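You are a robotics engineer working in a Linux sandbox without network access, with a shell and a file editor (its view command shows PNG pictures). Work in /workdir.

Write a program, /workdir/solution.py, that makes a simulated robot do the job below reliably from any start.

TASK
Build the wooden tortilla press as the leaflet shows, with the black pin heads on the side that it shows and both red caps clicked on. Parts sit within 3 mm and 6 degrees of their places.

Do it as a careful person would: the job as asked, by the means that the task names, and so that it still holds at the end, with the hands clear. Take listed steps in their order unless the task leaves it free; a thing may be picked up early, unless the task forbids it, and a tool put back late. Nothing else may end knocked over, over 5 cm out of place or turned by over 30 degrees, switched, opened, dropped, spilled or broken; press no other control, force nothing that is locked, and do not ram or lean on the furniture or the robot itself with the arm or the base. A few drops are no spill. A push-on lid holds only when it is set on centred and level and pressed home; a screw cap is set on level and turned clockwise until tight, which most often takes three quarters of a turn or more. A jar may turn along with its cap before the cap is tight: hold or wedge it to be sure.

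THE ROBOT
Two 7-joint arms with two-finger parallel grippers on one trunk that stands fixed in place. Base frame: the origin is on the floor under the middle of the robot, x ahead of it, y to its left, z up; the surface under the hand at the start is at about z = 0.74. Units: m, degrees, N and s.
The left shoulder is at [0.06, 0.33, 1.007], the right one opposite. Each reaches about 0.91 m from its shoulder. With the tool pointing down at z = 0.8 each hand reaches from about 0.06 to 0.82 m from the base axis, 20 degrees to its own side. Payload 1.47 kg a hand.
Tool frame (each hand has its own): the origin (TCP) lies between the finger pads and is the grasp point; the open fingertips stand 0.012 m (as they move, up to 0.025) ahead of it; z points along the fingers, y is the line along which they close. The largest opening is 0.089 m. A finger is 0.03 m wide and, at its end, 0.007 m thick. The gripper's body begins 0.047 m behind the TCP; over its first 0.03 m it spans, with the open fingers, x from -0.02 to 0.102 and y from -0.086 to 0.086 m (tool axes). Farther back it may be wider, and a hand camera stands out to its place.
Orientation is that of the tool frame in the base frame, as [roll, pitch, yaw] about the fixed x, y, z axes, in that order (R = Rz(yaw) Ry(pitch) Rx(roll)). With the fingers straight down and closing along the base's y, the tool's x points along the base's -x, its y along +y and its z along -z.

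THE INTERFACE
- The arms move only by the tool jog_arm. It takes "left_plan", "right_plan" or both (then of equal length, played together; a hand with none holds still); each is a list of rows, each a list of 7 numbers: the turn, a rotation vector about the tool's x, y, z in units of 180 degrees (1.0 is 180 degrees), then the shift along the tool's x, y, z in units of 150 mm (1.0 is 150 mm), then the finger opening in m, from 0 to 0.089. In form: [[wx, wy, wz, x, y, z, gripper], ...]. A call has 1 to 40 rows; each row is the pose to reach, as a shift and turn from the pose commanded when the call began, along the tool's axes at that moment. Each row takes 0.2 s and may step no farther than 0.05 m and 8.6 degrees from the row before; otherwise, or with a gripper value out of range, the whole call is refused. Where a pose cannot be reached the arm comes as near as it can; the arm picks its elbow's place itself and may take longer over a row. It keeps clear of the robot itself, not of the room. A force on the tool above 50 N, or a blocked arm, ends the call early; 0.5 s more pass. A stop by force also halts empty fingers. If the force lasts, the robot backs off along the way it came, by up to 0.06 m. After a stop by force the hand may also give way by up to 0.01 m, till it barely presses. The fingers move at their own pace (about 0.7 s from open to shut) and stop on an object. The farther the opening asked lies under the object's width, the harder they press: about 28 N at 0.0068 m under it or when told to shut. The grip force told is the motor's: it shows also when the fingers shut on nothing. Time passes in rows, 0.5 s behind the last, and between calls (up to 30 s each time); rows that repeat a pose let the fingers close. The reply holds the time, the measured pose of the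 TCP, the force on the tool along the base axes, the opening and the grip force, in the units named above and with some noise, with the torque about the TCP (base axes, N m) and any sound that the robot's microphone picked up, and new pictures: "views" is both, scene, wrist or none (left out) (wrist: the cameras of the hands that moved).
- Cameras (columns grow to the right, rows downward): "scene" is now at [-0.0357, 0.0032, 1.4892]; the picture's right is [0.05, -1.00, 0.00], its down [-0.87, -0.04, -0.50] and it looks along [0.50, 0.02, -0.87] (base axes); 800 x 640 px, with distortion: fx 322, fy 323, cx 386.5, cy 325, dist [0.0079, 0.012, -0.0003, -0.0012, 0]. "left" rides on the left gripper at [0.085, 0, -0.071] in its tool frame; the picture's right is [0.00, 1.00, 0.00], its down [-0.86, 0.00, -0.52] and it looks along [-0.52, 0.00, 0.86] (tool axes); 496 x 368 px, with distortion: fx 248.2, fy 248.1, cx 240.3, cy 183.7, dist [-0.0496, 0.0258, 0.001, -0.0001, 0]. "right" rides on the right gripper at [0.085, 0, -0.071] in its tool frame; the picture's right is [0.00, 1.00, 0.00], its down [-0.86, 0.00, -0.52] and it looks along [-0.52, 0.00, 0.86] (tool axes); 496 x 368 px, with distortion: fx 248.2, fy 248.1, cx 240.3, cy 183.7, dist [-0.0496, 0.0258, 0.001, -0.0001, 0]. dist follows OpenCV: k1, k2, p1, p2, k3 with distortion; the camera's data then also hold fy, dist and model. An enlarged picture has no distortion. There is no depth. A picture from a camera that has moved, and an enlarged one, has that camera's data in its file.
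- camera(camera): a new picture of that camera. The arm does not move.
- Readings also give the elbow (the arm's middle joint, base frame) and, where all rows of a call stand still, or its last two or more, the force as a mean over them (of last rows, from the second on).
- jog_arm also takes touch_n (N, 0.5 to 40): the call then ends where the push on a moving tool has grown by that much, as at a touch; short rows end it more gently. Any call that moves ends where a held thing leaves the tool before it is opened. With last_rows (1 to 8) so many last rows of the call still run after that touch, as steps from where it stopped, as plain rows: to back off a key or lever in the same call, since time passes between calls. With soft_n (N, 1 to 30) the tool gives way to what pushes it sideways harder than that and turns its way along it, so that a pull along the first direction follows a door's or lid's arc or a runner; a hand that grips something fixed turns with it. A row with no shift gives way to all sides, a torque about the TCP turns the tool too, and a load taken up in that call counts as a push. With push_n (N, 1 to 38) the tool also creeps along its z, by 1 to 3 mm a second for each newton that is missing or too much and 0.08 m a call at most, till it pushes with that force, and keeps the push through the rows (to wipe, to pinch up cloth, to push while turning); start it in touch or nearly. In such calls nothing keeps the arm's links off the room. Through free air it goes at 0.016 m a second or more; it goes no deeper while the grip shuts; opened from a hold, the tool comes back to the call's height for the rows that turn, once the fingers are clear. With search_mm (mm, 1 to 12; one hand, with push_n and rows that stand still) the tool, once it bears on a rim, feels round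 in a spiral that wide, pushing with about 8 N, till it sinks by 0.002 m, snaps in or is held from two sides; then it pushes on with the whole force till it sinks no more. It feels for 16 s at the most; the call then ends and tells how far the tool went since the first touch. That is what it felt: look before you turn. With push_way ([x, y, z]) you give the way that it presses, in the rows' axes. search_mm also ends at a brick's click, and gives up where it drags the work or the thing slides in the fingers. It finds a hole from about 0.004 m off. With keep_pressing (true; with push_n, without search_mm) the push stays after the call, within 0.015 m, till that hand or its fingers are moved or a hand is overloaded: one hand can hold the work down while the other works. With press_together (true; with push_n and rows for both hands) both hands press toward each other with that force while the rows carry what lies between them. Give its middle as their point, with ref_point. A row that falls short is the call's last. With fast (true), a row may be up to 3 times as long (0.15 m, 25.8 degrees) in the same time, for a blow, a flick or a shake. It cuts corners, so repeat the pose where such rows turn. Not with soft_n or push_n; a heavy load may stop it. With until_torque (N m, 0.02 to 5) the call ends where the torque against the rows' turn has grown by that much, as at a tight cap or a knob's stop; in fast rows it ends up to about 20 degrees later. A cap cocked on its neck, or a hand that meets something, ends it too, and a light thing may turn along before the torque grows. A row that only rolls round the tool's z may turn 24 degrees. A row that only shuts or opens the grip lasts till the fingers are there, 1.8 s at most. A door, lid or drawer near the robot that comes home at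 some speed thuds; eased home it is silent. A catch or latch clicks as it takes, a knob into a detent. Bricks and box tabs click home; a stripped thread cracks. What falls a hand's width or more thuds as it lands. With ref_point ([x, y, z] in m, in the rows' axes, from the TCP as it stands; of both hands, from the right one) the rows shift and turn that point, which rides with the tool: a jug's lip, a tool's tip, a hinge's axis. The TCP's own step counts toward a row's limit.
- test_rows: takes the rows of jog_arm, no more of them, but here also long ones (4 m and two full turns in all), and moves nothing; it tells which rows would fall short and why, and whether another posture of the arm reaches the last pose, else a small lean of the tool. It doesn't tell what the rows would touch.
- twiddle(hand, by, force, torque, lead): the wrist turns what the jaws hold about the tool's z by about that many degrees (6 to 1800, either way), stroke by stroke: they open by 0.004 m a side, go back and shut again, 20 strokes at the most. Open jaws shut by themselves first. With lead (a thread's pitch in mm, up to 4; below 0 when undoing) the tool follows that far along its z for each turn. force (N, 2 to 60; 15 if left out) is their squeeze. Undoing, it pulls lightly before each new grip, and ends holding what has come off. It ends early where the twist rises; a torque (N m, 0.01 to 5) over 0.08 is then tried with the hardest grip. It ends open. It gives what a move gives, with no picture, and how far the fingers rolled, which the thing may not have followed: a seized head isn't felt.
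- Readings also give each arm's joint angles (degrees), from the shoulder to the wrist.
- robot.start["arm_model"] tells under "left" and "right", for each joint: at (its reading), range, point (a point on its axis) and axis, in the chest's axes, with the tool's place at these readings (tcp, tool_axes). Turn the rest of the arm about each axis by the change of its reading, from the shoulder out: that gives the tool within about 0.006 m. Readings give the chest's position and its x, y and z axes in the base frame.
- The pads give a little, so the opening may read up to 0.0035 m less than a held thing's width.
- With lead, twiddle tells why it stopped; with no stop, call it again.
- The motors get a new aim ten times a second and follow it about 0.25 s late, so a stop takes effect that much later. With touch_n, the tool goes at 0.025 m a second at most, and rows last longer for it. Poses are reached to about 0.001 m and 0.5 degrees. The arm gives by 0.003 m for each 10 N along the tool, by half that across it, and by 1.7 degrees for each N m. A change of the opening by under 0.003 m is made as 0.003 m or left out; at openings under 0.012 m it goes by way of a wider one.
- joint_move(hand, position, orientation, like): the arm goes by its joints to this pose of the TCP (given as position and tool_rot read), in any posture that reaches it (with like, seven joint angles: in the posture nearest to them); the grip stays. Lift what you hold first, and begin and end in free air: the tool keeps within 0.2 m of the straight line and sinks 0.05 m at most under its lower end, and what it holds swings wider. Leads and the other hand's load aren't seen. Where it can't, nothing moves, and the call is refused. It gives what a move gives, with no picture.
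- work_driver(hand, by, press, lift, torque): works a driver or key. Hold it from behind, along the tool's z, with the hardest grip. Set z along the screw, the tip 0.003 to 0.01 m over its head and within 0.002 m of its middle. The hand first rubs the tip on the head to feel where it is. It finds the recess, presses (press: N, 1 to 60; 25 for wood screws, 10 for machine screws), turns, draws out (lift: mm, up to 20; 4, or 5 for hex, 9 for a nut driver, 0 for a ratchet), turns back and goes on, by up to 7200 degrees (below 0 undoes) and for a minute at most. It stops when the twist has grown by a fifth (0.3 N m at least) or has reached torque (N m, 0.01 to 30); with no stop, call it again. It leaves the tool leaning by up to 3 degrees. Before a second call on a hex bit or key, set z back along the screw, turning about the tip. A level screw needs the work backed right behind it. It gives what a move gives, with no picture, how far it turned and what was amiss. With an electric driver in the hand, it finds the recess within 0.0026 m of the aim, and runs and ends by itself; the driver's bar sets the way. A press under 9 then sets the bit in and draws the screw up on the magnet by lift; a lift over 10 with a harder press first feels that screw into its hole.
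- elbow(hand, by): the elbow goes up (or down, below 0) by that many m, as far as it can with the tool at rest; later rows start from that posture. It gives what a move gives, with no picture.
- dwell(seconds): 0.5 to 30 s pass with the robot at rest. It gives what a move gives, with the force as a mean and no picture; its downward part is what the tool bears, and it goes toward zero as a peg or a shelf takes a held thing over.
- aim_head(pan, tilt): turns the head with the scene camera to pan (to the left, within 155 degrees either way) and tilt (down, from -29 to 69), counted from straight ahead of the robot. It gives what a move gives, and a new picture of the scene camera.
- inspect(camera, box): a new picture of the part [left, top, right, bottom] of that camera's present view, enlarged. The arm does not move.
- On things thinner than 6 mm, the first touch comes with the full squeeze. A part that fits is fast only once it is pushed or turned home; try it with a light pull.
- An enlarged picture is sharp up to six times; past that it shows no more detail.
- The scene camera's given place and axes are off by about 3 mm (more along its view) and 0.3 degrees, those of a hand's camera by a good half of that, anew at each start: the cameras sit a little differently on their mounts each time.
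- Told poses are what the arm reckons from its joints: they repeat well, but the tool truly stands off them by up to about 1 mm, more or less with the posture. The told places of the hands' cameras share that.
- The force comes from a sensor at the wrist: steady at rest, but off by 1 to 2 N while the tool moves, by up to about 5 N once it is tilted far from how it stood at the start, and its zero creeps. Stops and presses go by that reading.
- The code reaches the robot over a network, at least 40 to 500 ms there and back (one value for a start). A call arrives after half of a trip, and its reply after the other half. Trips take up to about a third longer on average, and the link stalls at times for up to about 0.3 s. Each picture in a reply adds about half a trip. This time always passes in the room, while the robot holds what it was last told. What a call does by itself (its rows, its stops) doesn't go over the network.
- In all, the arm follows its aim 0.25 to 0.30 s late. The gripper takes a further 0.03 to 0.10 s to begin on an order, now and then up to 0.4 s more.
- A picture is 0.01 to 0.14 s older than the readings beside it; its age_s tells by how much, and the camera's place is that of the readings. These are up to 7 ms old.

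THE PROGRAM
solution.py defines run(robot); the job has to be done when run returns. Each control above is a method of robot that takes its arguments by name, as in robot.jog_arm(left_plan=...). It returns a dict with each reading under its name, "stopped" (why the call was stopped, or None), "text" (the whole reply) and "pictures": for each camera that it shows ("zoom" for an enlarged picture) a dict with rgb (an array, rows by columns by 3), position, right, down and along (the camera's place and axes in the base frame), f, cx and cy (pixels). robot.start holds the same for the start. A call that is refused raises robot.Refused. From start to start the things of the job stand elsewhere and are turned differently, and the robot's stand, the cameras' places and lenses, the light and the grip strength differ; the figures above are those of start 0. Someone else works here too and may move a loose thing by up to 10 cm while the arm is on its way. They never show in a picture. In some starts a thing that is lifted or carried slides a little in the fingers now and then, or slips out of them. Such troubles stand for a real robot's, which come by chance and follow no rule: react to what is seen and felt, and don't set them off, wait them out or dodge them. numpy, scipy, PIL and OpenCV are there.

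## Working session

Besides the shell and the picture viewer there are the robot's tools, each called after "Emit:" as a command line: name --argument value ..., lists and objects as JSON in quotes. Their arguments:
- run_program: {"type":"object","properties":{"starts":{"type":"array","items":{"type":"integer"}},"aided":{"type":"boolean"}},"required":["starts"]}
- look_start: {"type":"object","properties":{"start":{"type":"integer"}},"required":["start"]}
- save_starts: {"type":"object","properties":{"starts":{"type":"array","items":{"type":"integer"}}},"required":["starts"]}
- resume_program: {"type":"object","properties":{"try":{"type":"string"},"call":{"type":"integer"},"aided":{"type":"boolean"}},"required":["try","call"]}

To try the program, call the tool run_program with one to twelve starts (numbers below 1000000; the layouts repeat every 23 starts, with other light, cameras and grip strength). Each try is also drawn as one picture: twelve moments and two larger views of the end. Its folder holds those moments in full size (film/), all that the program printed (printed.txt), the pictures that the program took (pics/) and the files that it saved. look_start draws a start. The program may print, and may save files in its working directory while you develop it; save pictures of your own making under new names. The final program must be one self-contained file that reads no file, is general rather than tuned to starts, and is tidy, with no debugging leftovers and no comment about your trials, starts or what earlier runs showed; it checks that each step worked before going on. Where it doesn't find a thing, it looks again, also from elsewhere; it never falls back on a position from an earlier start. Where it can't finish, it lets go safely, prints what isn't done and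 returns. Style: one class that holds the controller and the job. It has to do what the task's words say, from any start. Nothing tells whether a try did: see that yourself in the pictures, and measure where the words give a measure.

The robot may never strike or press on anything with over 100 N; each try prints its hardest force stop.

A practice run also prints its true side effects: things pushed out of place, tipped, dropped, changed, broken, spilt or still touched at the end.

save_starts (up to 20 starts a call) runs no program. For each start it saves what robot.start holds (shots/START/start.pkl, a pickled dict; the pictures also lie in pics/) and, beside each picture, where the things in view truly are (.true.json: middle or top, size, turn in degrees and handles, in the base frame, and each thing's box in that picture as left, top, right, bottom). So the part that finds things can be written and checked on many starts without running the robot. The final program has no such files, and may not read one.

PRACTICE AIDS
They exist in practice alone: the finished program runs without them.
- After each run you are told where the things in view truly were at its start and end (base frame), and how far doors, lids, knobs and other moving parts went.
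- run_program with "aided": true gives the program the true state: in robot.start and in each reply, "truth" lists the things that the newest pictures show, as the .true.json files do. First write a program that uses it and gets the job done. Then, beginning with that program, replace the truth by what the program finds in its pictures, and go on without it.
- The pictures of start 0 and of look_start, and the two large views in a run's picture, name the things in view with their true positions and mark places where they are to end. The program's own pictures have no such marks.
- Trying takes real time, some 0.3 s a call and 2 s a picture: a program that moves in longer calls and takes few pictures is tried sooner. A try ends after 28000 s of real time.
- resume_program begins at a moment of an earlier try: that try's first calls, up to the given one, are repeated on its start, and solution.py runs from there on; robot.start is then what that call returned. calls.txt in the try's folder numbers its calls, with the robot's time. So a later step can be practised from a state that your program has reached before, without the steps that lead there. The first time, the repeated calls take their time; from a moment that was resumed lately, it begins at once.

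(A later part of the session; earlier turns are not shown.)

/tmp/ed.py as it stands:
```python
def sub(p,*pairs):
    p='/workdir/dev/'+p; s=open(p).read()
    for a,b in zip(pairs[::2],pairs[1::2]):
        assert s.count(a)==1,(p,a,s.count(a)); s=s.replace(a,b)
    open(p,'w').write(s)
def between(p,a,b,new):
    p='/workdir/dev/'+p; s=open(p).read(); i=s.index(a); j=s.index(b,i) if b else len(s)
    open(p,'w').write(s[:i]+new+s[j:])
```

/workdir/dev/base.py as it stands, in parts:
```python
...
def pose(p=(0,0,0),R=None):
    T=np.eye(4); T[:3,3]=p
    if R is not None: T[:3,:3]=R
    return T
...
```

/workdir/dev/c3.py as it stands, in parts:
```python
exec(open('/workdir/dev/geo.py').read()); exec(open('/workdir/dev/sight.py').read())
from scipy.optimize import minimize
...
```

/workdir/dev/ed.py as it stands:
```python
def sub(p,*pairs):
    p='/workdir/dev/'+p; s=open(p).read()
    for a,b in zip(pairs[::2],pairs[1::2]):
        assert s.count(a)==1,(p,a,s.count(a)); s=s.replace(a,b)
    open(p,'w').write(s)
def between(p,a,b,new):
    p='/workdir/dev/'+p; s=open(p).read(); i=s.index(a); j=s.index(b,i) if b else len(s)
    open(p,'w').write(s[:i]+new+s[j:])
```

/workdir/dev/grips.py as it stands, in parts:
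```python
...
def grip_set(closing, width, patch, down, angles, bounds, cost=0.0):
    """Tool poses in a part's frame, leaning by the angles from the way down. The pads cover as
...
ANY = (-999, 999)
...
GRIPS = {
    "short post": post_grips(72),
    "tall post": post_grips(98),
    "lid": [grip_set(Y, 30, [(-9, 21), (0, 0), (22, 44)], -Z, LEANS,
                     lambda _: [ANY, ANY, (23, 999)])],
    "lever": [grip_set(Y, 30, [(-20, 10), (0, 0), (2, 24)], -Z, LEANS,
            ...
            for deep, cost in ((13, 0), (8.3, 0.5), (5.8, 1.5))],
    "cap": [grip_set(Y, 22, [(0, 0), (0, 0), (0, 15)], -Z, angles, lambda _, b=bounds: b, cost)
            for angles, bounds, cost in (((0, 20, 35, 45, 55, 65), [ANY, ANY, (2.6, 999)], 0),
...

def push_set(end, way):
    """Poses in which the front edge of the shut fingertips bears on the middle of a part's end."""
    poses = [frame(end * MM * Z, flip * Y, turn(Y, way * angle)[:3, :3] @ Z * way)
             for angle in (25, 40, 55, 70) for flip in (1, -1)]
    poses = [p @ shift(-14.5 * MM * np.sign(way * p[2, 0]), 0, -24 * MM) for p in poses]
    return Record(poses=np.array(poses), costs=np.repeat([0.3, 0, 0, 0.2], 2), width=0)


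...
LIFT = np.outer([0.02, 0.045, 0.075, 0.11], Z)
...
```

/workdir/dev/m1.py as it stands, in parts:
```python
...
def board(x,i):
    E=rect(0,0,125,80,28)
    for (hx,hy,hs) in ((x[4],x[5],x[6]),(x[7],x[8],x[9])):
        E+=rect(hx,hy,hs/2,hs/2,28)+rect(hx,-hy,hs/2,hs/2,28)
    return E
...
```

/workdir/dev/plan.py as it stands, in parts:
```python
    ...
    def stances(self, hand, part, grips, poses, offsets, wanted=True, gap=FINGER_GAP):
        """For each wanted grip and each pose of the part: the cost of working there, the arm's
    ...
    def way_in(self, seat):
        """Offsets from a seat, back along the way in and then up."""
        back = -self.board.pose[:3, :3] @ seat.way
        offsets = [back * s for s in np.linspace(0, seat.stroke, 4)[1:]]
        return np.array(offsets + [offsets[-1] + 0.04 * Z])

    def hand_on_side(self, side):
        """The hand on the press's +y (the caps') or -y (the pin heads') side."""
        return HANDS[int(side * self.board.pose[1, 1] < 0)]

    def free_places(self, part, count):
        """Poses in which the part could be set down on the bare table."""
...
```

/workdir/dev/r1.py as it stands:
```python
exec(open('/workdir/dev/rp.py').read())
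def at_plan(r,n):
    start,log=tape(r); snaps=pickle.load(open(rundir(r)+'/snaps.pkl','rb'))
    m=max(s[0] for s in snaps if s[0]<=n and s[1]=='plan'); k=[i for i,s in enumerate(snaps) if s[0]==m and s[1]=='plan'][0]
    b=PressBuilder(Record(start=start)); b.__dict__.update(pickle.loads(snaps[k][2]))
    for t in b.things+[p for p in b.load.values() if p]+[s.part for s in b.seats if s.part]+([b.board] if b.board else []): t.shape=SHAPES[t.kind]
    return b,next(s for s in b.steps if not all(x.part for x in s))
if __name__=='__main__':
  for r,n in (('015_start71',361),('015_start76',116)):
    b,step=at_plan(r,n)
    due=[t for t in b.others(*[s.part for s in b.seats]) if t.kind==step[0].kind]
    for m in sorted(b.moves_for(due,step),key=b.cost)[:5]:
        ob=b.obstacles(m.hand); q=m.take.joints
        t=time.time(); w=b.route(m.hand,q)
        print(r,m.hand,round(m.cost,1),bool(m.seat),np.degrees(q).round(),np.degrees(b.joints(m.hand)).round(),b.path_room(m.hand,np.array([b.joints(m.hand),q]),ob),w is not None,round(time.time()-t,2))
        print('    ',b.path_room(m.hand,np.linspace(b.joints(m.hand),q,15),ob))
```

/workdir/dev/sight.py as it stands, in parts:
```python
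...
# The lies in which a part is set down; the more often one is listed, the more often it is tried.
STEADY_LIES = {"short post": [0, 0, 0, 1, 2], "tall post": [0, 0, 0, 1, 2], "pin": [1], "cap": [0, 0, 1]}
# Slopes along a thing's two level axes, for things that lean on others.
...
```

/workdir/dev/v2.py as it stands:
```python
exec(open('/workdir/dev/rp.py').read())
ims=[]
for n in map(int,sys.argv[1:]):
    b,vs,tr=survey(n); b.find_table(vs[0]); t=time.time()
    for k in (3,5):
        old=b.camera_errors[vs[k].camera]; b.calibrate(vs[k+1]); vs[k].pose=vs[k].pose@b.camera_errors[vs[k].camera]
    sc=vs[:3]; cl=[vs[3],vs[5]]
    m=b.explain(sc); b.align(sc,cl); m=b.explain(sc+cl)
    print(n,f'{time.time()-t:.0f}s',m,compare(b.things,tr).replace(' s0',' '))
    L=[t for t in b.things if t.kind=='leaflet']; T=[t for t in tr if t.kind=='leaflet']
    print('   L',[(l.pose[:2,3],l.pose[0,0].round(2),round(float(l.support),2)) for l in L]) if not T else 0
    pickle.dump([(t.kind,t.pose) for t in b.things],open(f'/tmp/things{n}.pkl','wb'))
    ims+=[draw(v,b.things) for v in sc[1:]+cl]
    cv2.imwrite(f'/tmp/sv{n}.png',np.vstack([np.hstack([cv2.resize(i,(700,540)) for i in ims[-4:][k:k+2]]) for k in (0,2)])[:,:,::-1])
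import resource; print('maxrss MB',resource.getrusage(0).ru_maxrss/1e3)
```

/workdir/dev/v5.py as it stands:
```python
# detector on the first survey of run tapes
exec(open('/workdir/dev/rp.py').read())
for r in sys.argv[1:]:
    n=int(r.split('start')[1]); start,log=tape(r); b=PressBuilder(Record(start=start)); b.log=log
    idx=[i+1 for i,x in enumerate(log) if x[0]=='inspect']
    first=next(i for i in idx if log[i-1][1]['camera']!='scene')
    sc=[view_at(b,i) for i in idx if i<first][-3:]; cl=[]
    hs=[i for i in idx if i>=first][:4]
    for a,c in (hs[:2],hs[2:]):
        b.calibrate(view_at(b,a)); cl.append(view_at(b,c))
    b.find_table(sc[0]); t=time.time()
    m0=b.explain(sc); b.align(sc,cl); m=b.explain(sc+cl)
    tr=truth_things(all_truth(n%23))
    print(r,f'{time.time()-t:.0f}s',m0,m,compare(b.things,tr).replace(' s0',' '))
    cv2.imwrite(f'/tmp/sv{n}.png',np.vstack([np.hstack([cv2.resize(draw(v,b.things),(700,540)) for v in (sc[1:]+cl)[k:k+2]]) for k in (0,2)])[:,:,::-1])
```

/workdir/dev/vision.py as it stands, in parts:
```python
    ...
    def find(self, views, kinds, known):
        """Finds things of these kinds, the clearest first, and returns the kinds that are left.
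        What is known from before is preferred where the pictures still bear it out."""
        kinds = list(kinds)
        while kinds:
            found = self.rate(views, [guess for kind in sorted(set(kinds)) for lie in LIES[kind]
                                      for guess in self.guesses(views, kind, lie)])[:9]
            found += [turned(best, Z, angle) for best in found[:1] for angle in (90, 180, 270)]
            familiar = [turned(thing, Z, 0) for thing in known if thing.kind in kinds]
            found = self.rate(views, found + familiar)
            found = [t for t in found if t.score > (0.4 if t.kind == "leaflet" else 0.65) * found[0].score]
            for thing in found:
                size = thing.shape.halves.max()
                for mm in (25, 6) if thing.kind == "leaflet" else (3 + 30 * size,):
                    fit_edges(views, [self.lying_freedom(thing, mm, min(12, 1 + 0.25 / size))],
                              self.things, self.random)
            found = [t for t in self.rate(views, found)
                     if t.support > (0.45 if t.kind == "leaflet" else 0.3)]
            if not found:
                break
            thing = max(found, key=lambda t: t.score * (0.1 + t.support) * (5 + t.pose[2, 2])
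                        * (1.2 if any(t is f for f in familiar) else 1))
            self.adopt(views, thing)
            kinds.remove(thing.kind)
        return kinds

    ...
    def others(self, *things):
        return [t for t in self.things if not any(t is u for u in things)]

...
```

```bash
cd /workdir/dev; cat > /tmp/e.py <<'E'
from ed import *
between('grips.py','''    "cap": [grip_set(''','''}


def push_set''','''    "cap": [grip_set(Y, 22, [(0, 0), (0, 0), (low, 15)], -Z, angles, lambda _, b=bounds: b, cost)
            for angles, low, bounds, cost in (
                ((0, 20, 35, 45, 55, 65), 2, [ANY, ANY, (2.6, 999)], 0),
                ((90,), 2, [(-8.3, 999), ANY, (2.6, 999)], 0.5),
                ((155, 160, 180), 0, [(-8.3, 999), ANY, (-999, 15.3)], 0.5))],
''')
sub('sight.py','''STEADY_LIES = {"short post": [0, 0, 0, 1, 2], "tall post": [0, 0, 0, 1, 2], "pin": [1], "cap": [0, 0, 1]}''',
'''STEADY_LIES = {"short post": [0, 0, 0, 0, 1, 2, 3], "tall post": [0, 0, 0, 0, 1, 2, 3], "pin": [1],
               "cap": [0, 0, 0, 1, 1, 2]}''')
E
python3 /tmp/e.py; grep -h "setback" ../runs/01[3-5]*/log.txt | cut -d' ' -f2- | sort | uniq -c | sort -rn; grep "left the tool" ../runs/*/log.txt | cut -c1-150; for f in ../runs/01[3-5]*/log.txt; do awk -v f=$f '$2=="load"' $f | python3 -c "
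import sys,re
for l in sys.stdin:
    v=[float(x) for x in re.findall(r'\[([^\[]*)\]\s*$',l)[0].replace('|','').split()]
    if max(map(abs,v[:3]))>2.5 or abs(v[4])>4: print('$f'[8:-8],l.strip()[:130])
"; done
```

```text
     10 setback no tall post is to be seen
      6 setback no cap is to be seen
      5 setback no grip takes a cap to its place
      4 setback the arm found no way to the cap's place
      3 setback the press is not where it was
      3 setback the cap is not where it was
      3 setback no lid is to be seen
      2 setback the tall post slipped out of the fingers
      2 setback the short post does not go in
      2 setback the cap slipped out of the fingers
      2 setback the cap does not click
      2 setback the board or the leaflet is not to be seen
      2 setback something is in the way of the tall post
      2 setback no grip takes a lid to its place
      1 setback the short post slipped out of the fingers
      1 setback the short post is not where it was
      1 setback the fingers did not get hold of the cap
      1 setback the arm found no way with the tall post
      1 setback the arm found no way with the cap
      1 setback no short post is to be seen
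../runs/014_start52/log.txt:182 TEXT joint_move stopped (right hand): the held thing left the tool; the commanded pose heard: thud
../runs/014_start67/log.txt:78 TEXT joint_move stopped (left hand): the held thing left the tool; the commanded pose 
../runs/015_start70/log.txt:209 TEXT joint_move stopped (right hand): the held thing left the tool; the commanded pose
../runs/015_start70/log.txt:408 TEXT joint_move stopped (right hand): the held thing left the tool; the commanded pose heard: thud
../runs/015_start72/log.txt:116 TEXT jog_arm stopped in row 10 (right hand): the held thing left the tool; the comm
013_start1 116 load tall post [0.63 0.68 0.65] [-2.8 -0.4 -3.4 | -0.2 2.2 0.1]
013_start1 120 load tall post [0.75 0.71 0.68] [-2.9 -1.1 -3.5 | -0.3 2.2 0.3]
013_start11 52 load short post [0.43 0.73 0.69] [-0.4 2.6 0.4 | -5.2 -0.1 -0.0]
013_start11 91 load tall post [0.48 0.78 0.74] [0.2 5.7 -4.8 | 5.3 -0.0 0.0]
013_start11 95 load tall post [0.78 0.74 0.7] [0.2 5.5 -4.8 | 5.2 0.0 0.0]
013_start4 287 load lever [0.47 0.48 0.43] [-1.3 -0.4 2.8 | 0.0 4.7 -0.2]
013_start4 335 load cap [0.78 0.79 0.75] [1.5 0.2 -0.7 | 0.0 -4.9 0.0]
013_start6 57 load short post [0.33 0.69 0.66] [-6.1 0.9 -2.3 | 0.1 4.6 -0.2]
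013_start6 62 load short post [0.78 0.74 0.74] [-6.6 1.1 -2.1 | 0.1 4.7 -0.3]
013_start6 133 load short post [0.82 0.8 0.76] [-7.2 1.0 -1.9 | 0.1 4.8 -0.3]
014_start51 80 load short post [-0.06 0.39 0.35] [0.2 0.1 -8.1 | 0.5 0.1 -0.0]
014_start51 84 load short post [0.33 0.27 0.22] [0.5 0.3 -8.6 | 0.7 0.1 -0.0]
014_start51 123 load tall post [-0.11 -0.01 0.47] [-0.0 5.9 -26.1 | 5.6 0.0 0.0]
014_start51 181 load tall post [0.3 0.37 0.33] [-0.8 0.0 -3.0 | 0.0 1.5 -0.0]
014_start51 185 load tall post [0.35 0.26 0.22] [-0.6 0.2 -3.2 | 0.0 1.3 -0.1]
014_start52 29 load short post [0.13 0.3 0.23] [-1.2 0.5 -4.3 | -0.1 3.3 -0.1]
014_start52 33 load short post [0.57 0.5 0.47] [-1.9 0.5 -4.5 | -0.1 3.4 -0.1]
014_start52 58 load short post [0.17 0.15 0.18] [-6.5 0.6 -2.6 | 0.0 4.9 -0.1]
014_start52 63 load short post [0.39 0.3 0.25] [-6.8 0.9 -2.6 | 0.1 5.0 -0.1]
014_start52 135 load short post [0.45 0.48 0.43] [-2.7 0.8 -1.8 | 0.1 1.9 -0.1]
014_start52 156 load short post [0.5 0.44 0.39] [-2.6 0.8 -1.5 | -0.1 3.8 -0.1]
014_start52 236 load tall post [0.14 0.2 0.15] [0.1 -0.8 -4.8 | 1.3 -0.2 -0.0]
014_start55 72 load short post [0.43 0.35 0.6] [-0.1 1.1 -2.9 | 0.8 -0.0 -0.0]
014_start67 64 load short post [0.01 0.17 0.15] [-1.7 0.3 -4.0 | -0.1 2.3 -0.1]
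014_start67 138 load short post [0.24 0.31 0.14] [0.4 3.1 -1.6 | 2.9 0.0 -0.1]
014_start67 142 load short post [0.35 0.28 0.2] [0.5 3.0 -1.5 | 2.9 0.0 -0.1]
014_start67 187 load tall post [0.25 0.34 0.3] [-0.7 0.1 -5.7 | 0.9 0.1 0.0]
014_start67 191 load tall post [0.38 0.32 0.27] [-0.5 0.7 -5.5 | 1.1 0.0 0.0]
014_start67 196 load tall post [0.36 0.29 0.25] [-0.3 0.9 -5.2 | 1.2 -0.0 0.0]
015_start70 83 load tall post [0.36 0.47 0.41] [-4.4 0.6 -3.2 | -0.0 3.1 0.0]
015_start70 87 load tall post [0.32 0.41 0.35] [-6.1 0.3 -6.7 | -0.0 4.8 0.0]
015_start70 111 load tall post [0.29 0.32 0.21] [-3.2 0.2 -2.6 | 0.0 1.7 -0.1]
015_start72 143 load tall post [0.1 0.45 0.39] [0.2 4.2 -3.3 | 2.7 -0.0 -0.0]
015_start72 147 load tall post [0.56 0.49 0.43] [-0.1 3.9 -3.7 | 2.8 -0.0 -0.0]
```

```bash
cd /workdir/dev; cat > /tmp/e.py <<'E'
from ed import *
sub('vision.py','''t.score > (0.4 if t.kind == "leaflet" else 0.65) * found[0].score]''','''t.score > 0.45 * found[0].score]''',
't.score * (0.1 + t.support) * (5','t.score * t.support ** 1.5 * (5')
E
python3 /tmp/e.py; export OMP_NUM_THREADS=1 OPENBLAS_NUM_THREADS=1; (python3 v2.py 0 1 2 4 5 6 > /tmp/a.txt 2>/tmp/a.err &) ; python3 v2.py 10 11 19 20 21 > /tmp/b.txt 2>/tmp/b.err; python3 v5.py 015_start76 015_start80 >> /tmp/b.txt 2>&1;  cat /tmp/a.txt /tmp/b.txt | grep -v "^   L"; ./mk
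```

```text
0 34s [] boa 2/0 .92; sho 2/1 .78; sho 1/0 .74; tal 1/0 .83; tal 1/0 .69; lid 1/0 .80; lev 2/1 .80; pin 3/2 .66; pin 3/2 .65; cap 1/0 .76; cap 1/0 .74; blo 1/0 .81; res 2/0 .90; lea 9/0 .76
1 36s [] boa 1/1 .92; sho 2/2 .79; sho 1/1 .80; tal 2/1 .78; tal 2/1 .82; lid 1/0 .82; lev 1/0 .80; pin 2/2 .71; pin 3/1 .70; cap 1/0 .75; cap 2/0 .67; lea 7/1 .70; res 2/0 .85; blo 2/0 .83
2 36s [] boa 1/0 .90; sho 1/1 .81; sho 1/1 .84; tal 2/0 .84; tal 1/1 .81; lid 0/0 .78; lev 1/1 .70; pin 0/3 .68; pin 2/0 .69; cap 0/0 .73; cap 2/0 .73; lea 5/1 .74
4 41s [] boa 1/1 .95; sho 1/1 .88; sho 1/0 .84; tal 1/1 .86; tal 1/1 .83; lid 1/0 .78; lev 4/0 .64; pin 1/1 .74; pin 2/0 .75; cap 1/0 .76; cap 1/0 .75; lea 7/1 .73; res 1/1 .90; blo 1/0 .89
5 40s [] boa 2/1 .90; sho 2/1 .77; sho 2/1 .77; tal 2/0 .76; tal 2/1 .81; lid 2/1 .79; lev 3/0 .83; pin 3/2 .70; pin 3/2 .66; cap 2/0 .68; cap 2/0 .61
6 32s [] boa 1/0 .90; sho 1/0 .75; sho 1/0 .69; tal 1/1 .82; tal 1/2 .77; lid 1/0 .83; lev 1/1 .60; pin 1/2 .69; pin 2/2 .68; cap 1/0 .67; cap 1/0 .78; res 1/1 .87; blo 0/0 .78
maxrss MB 535.304
10 36s [] boa 1/0 .91; sho 1/1 .76; sho 2/2 .75; tal 1/0 .72; tal 18/89 .77 BAD; lid 1/0 .80; lev 2/1 .80; pin 1/3 .72; pin 2/3 .69; cap 1/0 .73; cap 1/0 .73; res 2/0 .87; blo 1/0 .89
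11 40s [] boa 1/0 .94; sho 17/86 .78 BAD; sho 1/1 .80; tal 2/1 .78; tal 1/2 .74; lid 1/0 .81; lev 1/1 .75; pin 1/3 .67; pin 1/3 .66; cap 1/0 .74; cap 2/0 .80; blo 1/0 .89; res 2/0 .90; lea 8/0 .73
19 35s [] boa 2/0 .94; sho 2/1 .89; sho 2/0 .75; tal 1/1 .82; tal 2/1 .70; lid 1/0 .78; lev 1/0 .64; pin 1/1 .67; pin 2/2 .68; cap 2/0 .70; cap 2/0 .75; lea 7/1 .71; res 2/0 .75; blo 1/0 .86
20 39s [] boa 1/0 .92; sho 0/1 .72; sho 1/0 .79; tal 1/0 .79; tal 1/0 .75; lid 1/0 .77; lev 1/1 .73; pin 1/2 .66; pin 2/2 .65; cap 2/0 .73; cap 1/0 .61; res 1/1 .90; blo 0/0 .81
21 37s [] boa 1/1 .94; sho 25/179 .75 BAD; sho 0/1 .76; tal 0/2 .83; tal 1/1 .78; lid 1/0 .81; lev 1/1 .72; pin 2/2 .58; pin 1/2 .72; cap 1/0 .71; cap 1/0 .73; blo 1/0 .89; res 1/0 .87
maxrss MB 536.128
015_start76 36s [] [] boa 2/0 .97; sho 1/0 .77; sho 2/0 .79; tal 2/0 .84; tal 1/0 .75; lid 1/0 .83; lev 1/0 .72; pin 2/1 .72; pin 2/1 .69; cap 1/0 .60; cap 1/0 .78; res 2/0 .91; blo 1/0 .91; lea 8/0 .81
015_start80 34s [] [] boa 2/0 .92; sho 16/86 .72 BAD; sho 2/1 .83; tal 0/1 .81; tal 2/0 .77; lid 2/0 .77; lev 2/1 .67; pin 2/3 .66; pin 1/3 .68; cap 1/0 .72; cap 1/0 .76; blo 1/0 .83; res 1/0 .86; lea 6/0 .71
built
```

Emit:
run_program --starts '[94,82,83,88,91,89]'

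```text
start 94: the program ran to its end; ended at 3359 s after 1306 calls; force stops 0; side effects: none; picture: runs/016_start94/film.png
truly, at the start (base frame, m): press board middle [0.651, -0.026, 0.754], turned 97.0 degrees; short hinge post middle [0.828, -0.103, 0.776], turned -75.0 degrees; short hinge post middle [0.804, 0.284, 0.776], turned -70.0 degrees; tall lever post middle [0.633, 0.356, 0.789], turned -164.0 degrees; tall lever post middle [0.736, 0.195, 0.789], turned -16.0 degrees; painted press lid middle [0.686, -0.292, 0.762], turned -139.0 degrees; press lever middle [0.582, -0.525, 0.752], turned -77.0 degrees; steel pin middle [0.616, 0.249, 0.756], turned -9.0 degrees; steel pin middle [0.557, 0.259, 0.756], turned -9.0 degrees; red end cap middle [0.745, 0.278, 0.749], turned 11.0 degrees; red end cap middle [0.571, 0.362, 0.749], turned -173.0 degrees; leaflet middle [0.372, -0.096, 0.873], turned 95.0 degrees; pin rest middle [0.585, 0.249, 0.748], turned 81.0 degrees; parts block middle [0.67, 0.12, 0.753], turned 90.0 degrees
truly, at the end (base frame, m): press board middle [0.651, -0.026, 0.754], turned 98.0 degrees; short hinge post middle [0.555, -0.064, 0.78], turned 98.0 degrees; short hinge post middle [0.549, -0.015, 0.78], turned 98.0 degrees; tall lever post middle [0.747, 0.012, 0.793], turned 98.0 degrees; tall lever post middle [0.754, -0.037, 0.793], turned -82.0 degrees; painted press lid middle [0.634, -0.029, 0.79], turned 97.0 degrees; press lever middle [0.582, -0.525, 0.752], turned -77.0 degrees; steel pin middle [0.552, -0.036, 0.799], turned 8.0 degrees; steel pin middle [0.557, 0.259, 0.756], turned -9.0 degrees; red end cap middle [0.736, 0.236, 0.749], turned 156.0 degrees; red end cap middle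 [0.612, -0.202, 0.749], turned -76.0 degrees
Setback: too many moves have come to nothing.
Setback: too many moves have come to nothing.
Setback: too many moves have come to nothing.
Setback: too many moves have come to nothing.
Setback: too many moves have come to nothing.
Not done: cap of step 5, lever of step 6, pin of step 7, cap of step 8

start 82: the program ran to its end; ended at 1256 s after 472 calls; force stops 0; side effects: tp cap0 on the floor; picture: runs/016_start82/film.png
truly, at the start (base frame, m): press board middle [0.7, 0.123, 0.754], turned 96.0 degrees; short hinge post middle [0.808, 0.533, 0.776], turned -46.0 degrees; short hinge post middle [0.362, 0.325, 0.776], turned -23.0 degrees; tall lever post middle [0.497, 0.288, 0.789], turned 119.0 degrees; tall lever post middle [0.726, 0.441, 0.789], turned -43.0 degrees; painted press lid middle [0.678, -0.106, 0.762], turned -88.0 degrees; press lever middle [0.695, -0.381, 0.752], turned -176.0 degrees; steel pin middle [0.636, 0.428, 0.756], turned 7.0 degrees; steel pin middle [0.576, 0.422, 0.756], turned 7.0 degrees; red end cap middle [0.83, 0.321, 0.749], turned -36.0 degrees; red end cap middle [0.734, 0.366, 0.749], turned 144.0 degrees; leaflet middle [0.385, 0.016, 0.873], turned 79.0 degrees; pin rest middle [0.606, 0.42, 0.748], turned 97.0 degrees
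truly, at the end (base frame, m): press board middle [0.7, 0.124, 0.754], turned 96.0 degrees; short hinge post middle [0.603, 0.089, 0.78], turned 96.0 degrees; short hinge post middle [0.598, 0.138, 0.78], turned -84.0 degrees; tall lever post middle [0.802, 0.109, 0.793], turned -84.0 degrees; tall lever post middle [0.797, 0.158, 0.793], turned -84.0 degrees; painted press lid middle [0.683, 0.122, 0.79], turned 95.0 degrees; press lever middle [0.686, 0.123, 0.824], turned 95.0 degrees; steel pin middle [0.8, 0.138, 0.823], turned 6.0 degrees; steel pin middle [0.601, 0.118, 0.799], turned 6.0 degrees; red end cap middle [0.909, 0.289, 0.011], turned -81.0 degrees; red end cap middle [0.605, 0.071, 0.799], turned 6.0 degrees
Setback: the cap slipped out of the fingers.
Setback: no cap is to be seen.
Setback: no cap is to be seen.
Setback: no cap is to be seen.
Setback: no cap is to be seen.
Not done: cap of step 8

start 83: the program ran to its end; ended at 1157 s after 560 calls; force stops 0; side effects: none; picture: runs/016_start83/film.png
truly, at the start (base frame, m): press board middle [0.41, -0.021, 0.754], turned -91.0 degrees; short hinge post middle [0.613, -0.363, 0.776], turned 50.0 degrees; short hinge post middle [0.249, -0.197, 0.776], turned -139.0 degrees; tall lever post middle [0.639, -0.162, 0.789], turned -126.0 degrees; tall lever post middle [0.569, -0.02, 0.789], turned -175.0 degrees; painted press lid middle [0.432, 0.188, 0.762], turned -172.0 degrees; press lever middle [0.533, 0.446, 0.752], turned 112.0 degrees; steel pin middle [0.449, -0.309, 0.756], turned -180.0 degrees; steel pin middle [0.509, -0.309, 0.756], turned -180.0 degrees; red end cap middle [0.31, -0.319, 0.749], turned 114.0 degrees; red end cap middle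 [0.671, -0.238, 0.749], turned -178.0 degrees; pin rest middle [0.479, -0.305, 0.748], turned -90.0 degrees; parts block middle [0.43, -0.17, 0.753], turned -90.0 degrees; leaflet middle [0.741, 0.11, 0.873], turned -92.0 degrees
truly, at the end (base frame, m): press board middle [0.41, -0.022, 0.754], turned -91.0 degrees; short hinge post middle [0.511, 0.001, 0.78], turned 89.0 degrees; short hinge post middle [0.51, -0.049, 0.78], turned -91.0 degrees; tall lever post middle [0.311, 0.004, 0.793], turned 89.0 degrees; tall lever post middle [0.31, -0.045, 0.793], turned 89.0 degrees; painted press lid middle [0.429, -0.023, 0.79], turned -91.0 degrees; press lever middle [0.425, -0.024, 0.824], turned -91.0 degrees; steel pin middle [0.311, -0.025, 0.823], turned 179.0 degrees; steel pin middle [0.51, -0.027, 0.799], turned -1.0 degrees; red end cap middle [0.511, 0.02, 0.799], turned -1.0 degrees; red end cap middle [0.312, 0.023, 0.823], turned -1.0 degrees
Setback: the tall post does not go in.
Setback: the cap slipped out of the fingers.
Setback: the cap slipped out of the fingers.
The press is built.

start 88: the program ran to its end; ended at 782 s after 409 calls; force stops 0; side effects: none; picture: runs/016_start88/film.png
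truly, at the start (base frame, m): press board middle [0.717, 0.111, 0.754], turned -79.0 degrees; short hinge post middle [0.858, 0.416, 0.776], turned -66.0 degrees; short hinge post middle [0.758, 0.328, 0.776], turned -24.0 degrees; tall lever post middle [0.714, 0.396, 0.789], turned -172.0 degrees; tall lever post middle [0.672, 0.428, 0.789], turned -21.0 degrees; painted press lid middle [0.644, -0.104, 0.762], turned 97.0 degrees; press lever middle [0.667, -0.387, 0.752], turned -40.0 degrees; steel pin middle [0.613, 0.392, 0.756], turned 0.0 degrees; steel pin middle [0.553, 0.392, 0.756], turned 0.0 degrees; red end cap middle [0.849, 0.326, 0.749], turned 67.0 degrees; red end cap middle [0.748, 0.527, 0.749], turned 162.0 degrees; leaflet middle [0.395, 0.099, 0.873], turned 85.0 degrees; pin rest middle [0.582, 0.388, 0.748], turned 90.0 degrees; parts block middle [0.67, 0.27, 0.753], turned 90.0 degrees
truly, at the end (base frame, m): press board middle [0.719, 0.111, 0.754], turned -79.0 degrees; short hinge post middle [0.626, 0.068, 0.78], turned -79.0 degrees; short hinge post middle [0.617, 0.116, 0.78], turned 101.0 degrees; tall lever post middle [0.822, 0.107, 0.793], turned 101.0 degrees; tall lever post middle [0.813, 0.156, 0.793], turned -79.0 degrees; painted press lid middle [0.703, 0.109, 0.79], turned 101.0 degrees; press lever middle [0.706, 0.111, 0.824], turned 101.0 degrees; steel pin middle [0.817, 0.137, 0.824], turned 19.0 degrees; steel pin middle [0.621, 0.095, 0.799], turned 11.0 degrees; red end cap middle [0.825, 0.09, 0.825], turned -169.0 degrees; red end cap middle [0.63, 0.049, 0.799], turned -169.0 degrees
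The press is built.

start 91: the program ran to its end; ended at 994 s after 506 calls; force stops 0; side effects: none; picture: runs/016_start91/film.png
truly, at the start (base frame, m): press board middle [0.68, 0.05, 0.754], turned 90.0 degrees; short hinge post middle [0.759, 0.169, 0.776], turned -68.0 degrees; short hinge post middle [0.797, 0.34, 0.776], turned -24.0 degrees; tall lever post middle [0.757, 0.292, 0.789], turned 0.0 degrees; tall lever post middle [0.595, -0.082, 0.789], turned -95.0 degrees; painted press lid middle [0.754, -0.163, 0.762], turned -103.0 degrees; press lever middle [0.586, -0.396, 0.752], turned 129.0 degrees; steel pin middle [0.659, 0.359, 0.756], turned -23.0 degrees; steel pin middle [0.603, 0.382, 0.756], turned -23.0 degrees; red end cap middle [0.699, 0.159, 0.749], turned -85.0 degrees; red end cap middle [0.736, 0.509, 0.749], turned 159.0 degrees; leaflet middle [0.347, 0.082, 0.873], turned 104.0 degrees; pin rest middle [0.629, 0.366, 0.748], turned 67.0 degrees; parts block middle [0.67, 0.22, 0.753], turned 90.0 degrees
truly, at the end (base frame, m): press board middle [0.684, 0.05, 0.754], turned 90.0 degrees; short hinge post middle [0.584, 0.075, 0.78], turned 90.0 degrees; short hinge post middle [0.584, 0.026, 0.78], turned -92.0 degrees; tall lever post middle [0.784, 0.024, 0.793], turned -91.0 degrees; tall lever post middle [0.784, 0.074, 0.793], turned -90.0 degrees; painted press lid middle [0.666, 0.049, 0.79], turned 89.0 degrees; press lever middle [0.67, 0.05, 0.824], turned 89.0 degrees; steel pin middle [0.584, 0.055, 0.799], turned -2.0 degrees; steel pin middle [0.784, 0.053, 0.823], turned 1.0 degrees; red end cap middle [0.583, 0.008, 0.799], turned -2.0 degrees; red end cap middle [0.783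, 0.006, 0.824], turned 1.0 degrees
Setback: the cap slipped out of the fingers.
The press is built.

start 89: the program ran to its end; ended at 3766 s after 1327 calls; force stops 0; side effects: none; picture: runs/016_start89/film.png
truly, at the start (base frame, m): press board middle [0.56, -0.045, 0.754], turned -88.0 degrees; short hinge post middle [0.466, -0.164, 0.776], turned -33.0 degrees; short hinge post middle [0.736, -0.119, 0.776], turned 137.0 degrees; tall lever post middle [0.724, -0.345, 0.789], turned 32.0 degrees; tall lever post middle [0.4, -0.159, 0.789], turned 155.0 degrees; painted press lid middle [0.665, 0.148, 0.762], turned -99.0 degrees; press lever middle [0.457, 0.345, 0.752], turned 4.0 degrees; steel pin middle [0.516, -0.363, 0.756], turned -143.0 degrees; steel pin middle [0.564, -0.327, 0.756], turned -143.0 degrees; red end cap middle [0.588, -0.448, 0.749], turned -122.0 degrees; red end cap middle [0.785, -0.084, 0.749], turned -60.0 degrees; pin rest middle [0.537, -0.341, 0.748], turned -54.0 degrees; parts block middle [0.58, -0.22, 0.753], turned -90.0 degrees
truly, at the end (base frame, m): press board middle [0.56, -0.045, 0.754], turned -88.0 degrees; short hinge post middle [0.661, -0.066, 0.78], turned -89.0 degrees; short hinge post middle [0.659, -0.016, 0.78], turned -88.0 degrees; tall lever post middle [0.46, -0.024, 0.793], turned -88.0 degrees; tall lever post middle [0.461, -0.073, 0.793], turned 92.0 degrees; painted press lid middle [0.578, -0.044, 0.79], turned -87.0 degrees; press lever middle [0.457, 0.345, 0.752], turned 4.0 degrees; steel pin middle [0.66, -0.046, 0.8], turned -174.0 degrees; steel pin middle [0.564, -0.327, 0.756], turned -143.0 degrees; red end cap middle [0.567, 0.14, 0.749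], turned 41.0 degrees; red end cap middle [0.473, 0.126, 0.749], turned -139.0 degrees
Setback: too many moves have come to nothing.
Setback: too many moves have come to nothing.
Setback: too many moves have come to nothing.
Setback: too many moves have come to nothing.
Setback: too many moves have come to nothing.
Not done: cap of step 5, lever of step 6, pin of step 7, cap of step 8
```

```bash
cd /workdir/dev; for r in 94 89; do echo == $r; ./lg 016_start$r 0 420 170 | grep " move \|setb" | sed -n 1,26p; done; echo; ./lg 016_start94 230 270 170
```

```text
== 94
18 move short post left 1.4 True [ 0.245 0.083 -0.966 0.801 0.281 0.797] [-0.259 -0.035 -0.965 0.551 -0.014 0.801]
49 move short post right 4.4 True [ 0.483 0.129 -0.866 0.825 -0.106 0.807] [-0.497 -0.066 -0.865 0.56 -0.063 0.81 ]
74 move tall post left 1.6 True [-0.139 0.48 -0.866 0.634 0.354 0.824] [ 0.492 0.062 -0.868 0.749 0.013 0.828]
99 move tall post left 3.8 True [ 0.136 0.482 -0.866 0.736 0.191 0.833] [ 0.492 0.061 -0.868 0.75 -0.038 0.837]
124 move lid right 0.6 True [-0.003 -0.003 -1. 0.678 -0.285 0.789] [-0.003 -0.003 -1. 0.645 -0.027 0.817]
155 move pin left 1.5 True [-0.054 -0.283 -0.958 0.625 0.302 0.773] [-0.296 -0.302 -0.906 0.551 0.02 0.82 ]
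188 move cap left 13.9 False [-0.083 0.332 -0.94 0.571 0.363 0.771] [-0.101 0.327 -0.94 0.5 0.102 0.771]
205 move cap right 13.6 False [ 0.002 -0. -1. 0.502 0.101 0.768] [ 0. 0. -1. 0.592 -0.22 0.768]
222 move cap right 13.1 False [ 0. -0.003 -1. 0.592 -0.22 0.773] [ 0. 0. -1. 0.634 -0.204 0.768]
239 move cap right 13.0 False [ 0.001 -0.003 -1. 0.634 -0.204 0.774] [ 0. 0. -1. 0.684 -0.222 0.768]
255 move cap right 13.0 False [ 0.005 -0.001 -1. 0.684 -0.223 0.774] [ 0. 0. -1. 0.64 -0.213 0.768]
272 move cap right 12.9 False [-0.004 0.003 -1. 0.639 -0.213 0.774] [ 0. 0. -1. 0.708 -0.2 0.768]
287 move cap left 14.0 False [ 0.172 0.296 -0.94 0.745 0.278 0.771] [ 0.039 -0.34 -0.94 0.563 -0.209 0.771]
305 move cap right 14.4 False [-0.215 -0.269 -0.939 0.562 -0.209 0.77 ] [ 0.219 -0.263 -0.94 0.773 -0.249 0.771]
322 move cap right 12.9 False [-0.001 0.004 -1. 0.708 -0.2 0.774] [ 0. 0. -1. 0.636 -0.198 0.768]
339 move cap right 13.4 False [ 0.196 0.274 -0.942 0.773 -0.246 0.774] [ 0.057 0.337 -0.94 0.74 -0.163 0.771]
354 move cap left 14.0 False [ 0.067 -0.568 -0.82 0.635 -0.195 0.778] [-0.056 -0.571 -0.819 0.586 -0.18 0.772]
371 move cap left 14.1 False [-0.055 -0.571 -0.819 0.586 -0.181 0.773] [ 0.085 -0.567 -0.819 0.666 -0.163 0.772]
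388 move cap right 13.5 False [ 0.056 0.334 -0.941 0.74 -0.163 0.776] [-0.109 0.324 -0.94 0.582 -0.208 0.771]
403 move cap left 13.7 False [ 0.11 -0.325 -0.939 0.583 -0.211 0.776] [-0.313 -0.137 -0.94 0.494 0.1 0.771]
419 move cap left 14.4 False [-0.005 0.003 -1. 0.496 0.101 0.769] [ 0. 0. -1. 0.723 0.277 0.768]
== 89
18 move cap left 8.7 False [ 0.394 -0.718 -0.574 0.78 -0.074 0.769] [ 0.092 -0.814 -0.574 0.539 0.431 0.77 ]
34 move short post right 0.7 True [ 0.191 -0.179 -0.965 0.735 -0.117 0.797] [-0.007 0.257 -0.966 0.659 -0.019 0.801]
64 move short post right 0.9 True [-0.216 0.142 -0.966 0.467 -0.165 0.807] [-0.008 0.258 -0.966 0.661 -0.068 0.81 ]
103 move tall post left 0.1 True [ 0.001 0.004 -1. 0.4 -0.158 0.82 ] [ 0.001 -0.001 -1. 0.461 -0.072 0.823]
133 move tall post right 0.1 True [ 0.004 -0.001 -1. 0.724 -0.345 0.82 ] [ 0.001 -0.001 -1. 0.46 -0.024 0.823]
158 move lid left 0.6 True [-0.002 -0.001 -1. 0.653 0.151 0.789] [ 0. -0.001 -1. 0.566 -0.045 0.816]
183 move pin right 1.5 True [-0.157 0.214 -0.964 0.548 -0.407 0.772] [-0.076 0.256 -0.964 0.662 -0.1 0.817]
206 move cap right 13.2 False [ 0. 0. -1. 0.588 -0.449 0.768] [ 0. 0. -1. 0.571 0.104 0.768]
224 move cap left 13.4 False [-0. -0.006 -1. 0.572 0.104 0.768] [ 0. 0. -1. 0.554 0.099 0.768]
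241 move cap left 13.8 False [-0.051 -0.332 -0.942 0.541 0.42 0.771] [ 0.042 0.339 -0.94 0.605 0.126 0.771]
258 move cap left 13.6 False [-0.003 0.003 -1. 0.605 0.125 0.768] [ 0. 0. -1. 0.654 0.158 0.768]
273 move cap right 14.0 False [ 0.223 -0.255 -0.941 0.554 0.098 0.771] [ 0.337 -0.06 -0.94 0.583 0.152 0.771]
290 move cap left 13.5 False [-0.002 0. -1. 0.582 0.152 0.768] [ 0. 0. -1. 0.563 0.125 0.768]
306 move cap right 13.7 False [ 0.002 -0.003 -1. 0.563 0.126 0.768] [ 0. 0. -1. 0.593 0.105 0.768]
323 move cap left 13.3 False [-0.002 -0.002 -1. 0.594 0.105 0.768] [ 0. 0. -1. 0.64 0.104 0.768]
339 move cap left 13.9 False [-0.068 0.331 -0.941 0.654 0.158 0.77 ] [-0.142 0.311 -0.94 0.488 0.115 0.771]
356 move cap right 13.3 False [ 0.001 -0.001 -1. 0.489 0.113 0.767] [ 0. 0. -1. 0.502 0.101 0.768]
373 move cap right 13.7 False [ 0.006 0.005 -1. 0.502 0.101 0.768] [ 0. 0. -1. 0.552 0.148 0.768]
390 move cap right 13.8 False [ 0.339 -0.06 -0.939 0.641 0.104 0.77 ] [ 0.222 -0.26 -0.94 0.511 0.103 0.771]
407 move cap left 13.6 False [ 0.006 -0. -1. 0.552 0.148 0.768] [ 0. 0. -1. 0.607 0.132 0.768]

233 load cap [0.59 0.51 0.46] [-0.5 0 0.3 | 0 0.3 0]
239 move cap right 13.0 False [ 0.001 -0.003 -1. 0.634 -0.204 0.774] [ 0. 0. -1. 0.684 -0.222 0.768]
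243 part cap [0.78 0.45] 149 [0.5 -0.1 -0.1 | 0 0.1 0]
245 part cap [0.81 0.51] 146 [0.1 -0.1 0 | 0 0.1 0]
250 load cap [0.56 0.47 0.41] [0.3 0.3 -0.4 | 0 0.1 0]
255 move cap right 13.0 False [ 0.005 -0.001 -1. 0.684 -0.223 0.774] [ 0. 0. -1. 0.64 -0.213 0.768]
258 part cap [0.8 0.52] 149 [-0.6 0.1 -0.2 | -0.1 -0.1 0]
260 part cap [0.77 0.54] 145 [0 0 0.4 | 0 -0.1 0]
266 load cap [0.58 0.52 0.46] [0.8 -0.2 0.3 | 0 -0.4 0]
```

```bash
cd /workdir/dev; for r in 82 83 91; do echo == $r; grep -B6 "setback the" ../runs/016_start$r/log.txt | grep -v things | cut -c1-170; done
```

```text
== 82
311 press 0.8 [-0.0 -0.2 -0.2 | 0.0 -0.0 0.1] [boa:15:0.75 tal:106:0.74 tal:43:0.95 lid:11:0.72 lev:13:0.95 pin:118:0.8]
311 seated pin 0.8 118 [-0.8 -1.0 0.1 | -0.3 0.1 -0.0]
313 move cap left 10.0 False [ 0.342  0.011 -0.94   0.832  0.322  0.771] [-0.008  0.342 -0.94   0.536 -0.032  0.771]
317 part cap [0.85 0.55] 146 [0.3 -0.3 -0.6 | -0.0 -0.1 -0.0]
319 part cap [0.84 0.52] 145 [0.2 0.4 -0.1 | -0.0 -0.0 -0.0]
322 TEXT jog_arm stopped in row 10 (left hand): the held thing left the tool; the comma heard: thud
322 setback the cap slipped out of the fingers
== 83
131 fed tall post 12 20.5 [0.1 0.4 0.3] stopped in row 4 (left hand): the force on the tool changed by as much
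134 fed tall post 13 20.6 [0.  0.7 0.2] stopped in row 6 (left hand): the force on the tool changed by as much
137 fed tall post 14 20.5 [0.  0.7 0.2] stopped in row 6 (left hand): the force on the tool changed by as much
140 fed tall post 15 19.7 [ 0.4  0.7 -0.3] stopped in row 5 (left hand): the force on the tool changed by as much
143 fed tall post 16 20.5 [0.  0.5 0.3] stopped in row 4 (left hand): the force on the tool changed by as much
146 fed tall post 17 20.3 [0.1 0.4 0.4] stopped in row 5 (left hand): the force on the tool changed by as much
147 setback the tall post does not go in
--
419 press 0.83 [0.0 0.0 0.1 | -0.0 0.0 0.0] [boa:11:0.92 lid:23:0.87 pin:33:0.77]
419 seated pin 0.77 33 [-0.3 0.3 -0.6 | 0.0 0.8 0.0]
420 move cap right 6.1 False [-0.004  0.342 -0.94   0.673 -0.24   0.772] [ 0.342 -0.011 -0.94   0.57   0.191  0.771]
423 part cap [0.83 0.51] 145 [0.2 -2.0 0.4 | 0.0 -0.0 -0.0]
425 part cap [0.8 0.5] 145 [-0.0 0.1 1.0 | 0.0 -0.0 -0.0]
428 TEXT jog_arm stopped in row 9 (right hand): the held thing left the tool; the comma
428 setback the cap slipped out of the fingers
--
443 move cap left 5.6 True [ 0.675 -0.206 -0.709  0.645 -0.243  0.771] [-0.367 -0.704 -0.608  0.314  0.044  0.831]
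448 part cap [0.48 0.98] 96 [ 0.004 -0.002  0.017 -3.005 -0.917  0.006]
452 move cap right 8.6 False [-0.222  0.359 -0.907  0.657 -0.255  0.772] [-0.641  0.641 -0.423  0.285 -0.238  0.767]
456 part cap [0.8 0.5] 145 [-3.8 0.3 -1.0 | -0.0 0.3 -0.0]
458 part cap [0.84 0.56] 138 [0.3 0.4 -2.1 | 0.1 -0.0 0.0]
463 TEXT joint_move stopped (right hand): the held thing left the tool; the commanded pose heard: thud
463 setback the cap slipped out of the fingers
== 91
265 part cap [0.89 0.5] 146 [0.2 -0.0 0.1 | -0.0 -0.1 -0.0]
270 load cap [0.58 0.51 0.45] [0.2 0.2 -0.0 | -0.0 -0.1 0.0]
276 move cap right 13.3 False [-0.001 -0.002 -1.     0.667 -0.118  0.768] [ 0.     0.    -1.     0.706 -0.127  0.768]
280 part cap [0.83 0.48] 149 [-0.2 1.2 -0.2 | 0.0 0.1 -0.0]
282 part cap [0.87 0.51] 145 [-0.0 -0.2 0.1 | 0.0 0.1 -0.0]
286 TEXT joint_move stopped (right hand): the held thing left the tool; the commanded pose heard: thud
286 setback the cap slipped out of the fingers
```

```bash
cd /workdir/dev; ./lg 016_start83 75 180 170 | grep -v "fed tall post \([3-9]\|1[0-9]\)"; cat > r4.py <<'E'
exec(open('/workdir/dev/r1.py').read().split("if __name__")[0])
for r,n in (('016_start89',241),('016_start94',239)):
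  b,step=at_plan(r,n); st=step[0]; h=b.hand_on_side(1)
  part=[t for t in b.others(*[s.part for s in b.seats]) if t.kind=='cap'][0]
  pl=b.free_places(part,16); print(pl[:,2,2].round(1),pl[:,:2,3].T)
  for g in GRIPS['cap'][:2]:
    print(h,g.costs,'\n take',b.stances(h,part,g,[part.pose],LIFT).costs.T,'\n put',b.stances(h,part,g,[b.board.pose@st.pose],b.way_in(st),True,0).costs.T)
    print(b.stances(h,part,g,pl,LIFT).costs.min(1))
E
python3 r4.py
```

```text
75 move tall post left 0.2 True [ 0.004 0.002 -1. 0.57 -0.022 0.821] [ 0.005 -0.003 -1. 0.31 -0.045 0.828]
79 part tall post [0.9] 119 [-2.4 0.8 -0.5 | 0 0 1.5]
81 part tall post [0.9] 127 [-0.1 -0.3 -0.1 | 0 0 0.2]
86 load tall post [0.55 0.47 0.41] [0.6 -0.8 0 | -0.4 -0.1 0]
87 press 0.85 [0.1 -1.7 -0.3 | 0 0 -0.1] [boa:46:0.85]
90 load tall post [0.58 0.5 0.45] [-0.2 -0.7 -0.4 | -0.4 -0.1 0]
91 press 0.93 [0 -0.2 -0.1 | 0 0 0] [boa:26:0.93]
93 fed tall post 0 19.8 [-0.3 0.7 0.3] stop8
95 load tall post [0.56 0.47 0.41] [0.3 -0.5 -0.5 | -0.3 -0.1 0]
96 press 0.85 [0.1 -0.2 -0.2 | 0 0 0] [boa:27:0.85]
98 fed tall post 1 20.9 [ 0. 0. -0.4] stop5
101 fed tall post 2 20.6 [-0.4 0.2 -0.3] stop5
147 setback the tall post does not go in
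151 load tall post [0.15 0.5 0.44] [-0.3 -0.3 -6.2 | 0 0 0]
162 review short post 116 0.74 0.25
162 review short post 164 0.82 0.33
162 review tall post 146 0.14 -0.65
162 review tall post 162 0.14 -0.66
168 review short post 216 0.6 0.39
168 review short post 195 0.75 0.15
168 review tall post 201 0.11 -0.64
168 review tall post 195 0.18 -0.66
168 survey 5 32s [[-2.2 0.3 -3.1 | 0 0.5 0.5] [0.5 4.5 1.7 | 0 0 0] [2.3 0.2 0.7 | 0 0 0]]
168 move tall post left 0.3 True [ 0.003 0.001 -1. 0.59 0.133 0.82 ] [ 0.003 -0.011 -1. 0.309 -0.045 0.826]
171 part tall post [0.88] 118 [2.1 0.6 -0.2 | 0 0 -0.4]
173 part tall post [0.89] 127 [0.1 -0.2 0.6 | 0.1 0 0.1]
178 load tall post [0.53 0.46 0.4] [-0.7 1.0 0.6 | 0.7 0.2 0]
179 press 0.92 [1.1 0.6 -0.1 | 0 0 0.1] [boa:46:0.92]
[-1.  1.  0.  1.  0.  1.  0.  0.  0.  1.  1.  1.  0.  1.  0. -1.] [[ 0.695  0.601  0.716  0.772  0.788  0.705  0.594  0.777  0.426  0.499  0.456  0.792  0.413  0.677  0.749  0.516]
 [-0.408  0.244  0.481  0.03   0.514 -0.467 -0.415  0.335 -0.395  0.18   0.137 -0.252 -0.52   0.467 -0.526  0.348]]
left [0.564 0.564 0.705 0.705 0.653 0.653 0.599 0.599 0.653 0.653 0.693 0.693] 
 take [[0.561 0.561 0.641 0.941 0.805 1.596 1.023   inf 1.261   inf 1.597   inf]] 
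 put [[inf inf inf inf inf inf inf inf inf inf inf inf]]
[0.279 0.279 0.498 0.801 0.669 1.466 0.885   inf 1.124   inf 1.453   inf]
left [1.066 1.066] 
 take [[inf inf]] 
 put [[0.423 0.423]]
[0.349 0.349]
[ 1.  0.  1.  0. -1.  0.  1.  1.  1.  0.  0.  0.  1. -1.  1. -1.] [[ 0.466  0.702  0.318  0.594  0.468  0.397  0.43   0.718  0.371  0.581  0.366  0.78   0.752  0.613  0.294  0.638]
 [ 0.233 -0.237  0.447  0.502  0.363  0.267  0.283  0.421  0.195 -0.343 -0.499  0.369  0.415 -0.412  0.437  0.36 ]]
right [0.564 0.564 0.705 0.705 0.653 0.653 0.599 0.599 0.653 0.653 0.693 0.693] 
 take [[0.001 0.001 0.097 0.395 0.3   1.09  0.496 1.991 0.742   inf 1.043   inf]] 
 put [[inf inf inf inf inf inf inf inf inf inf inf inf]]
[1.13  1.13  0.498 0.801 0.669 1.466 0.885   inf 1.131   inf 2.994   inf]
right [1.066 1.066] 
 take [[inf inf]] 
 put [[0.423 0.423]]
[0.349 0.349]
```

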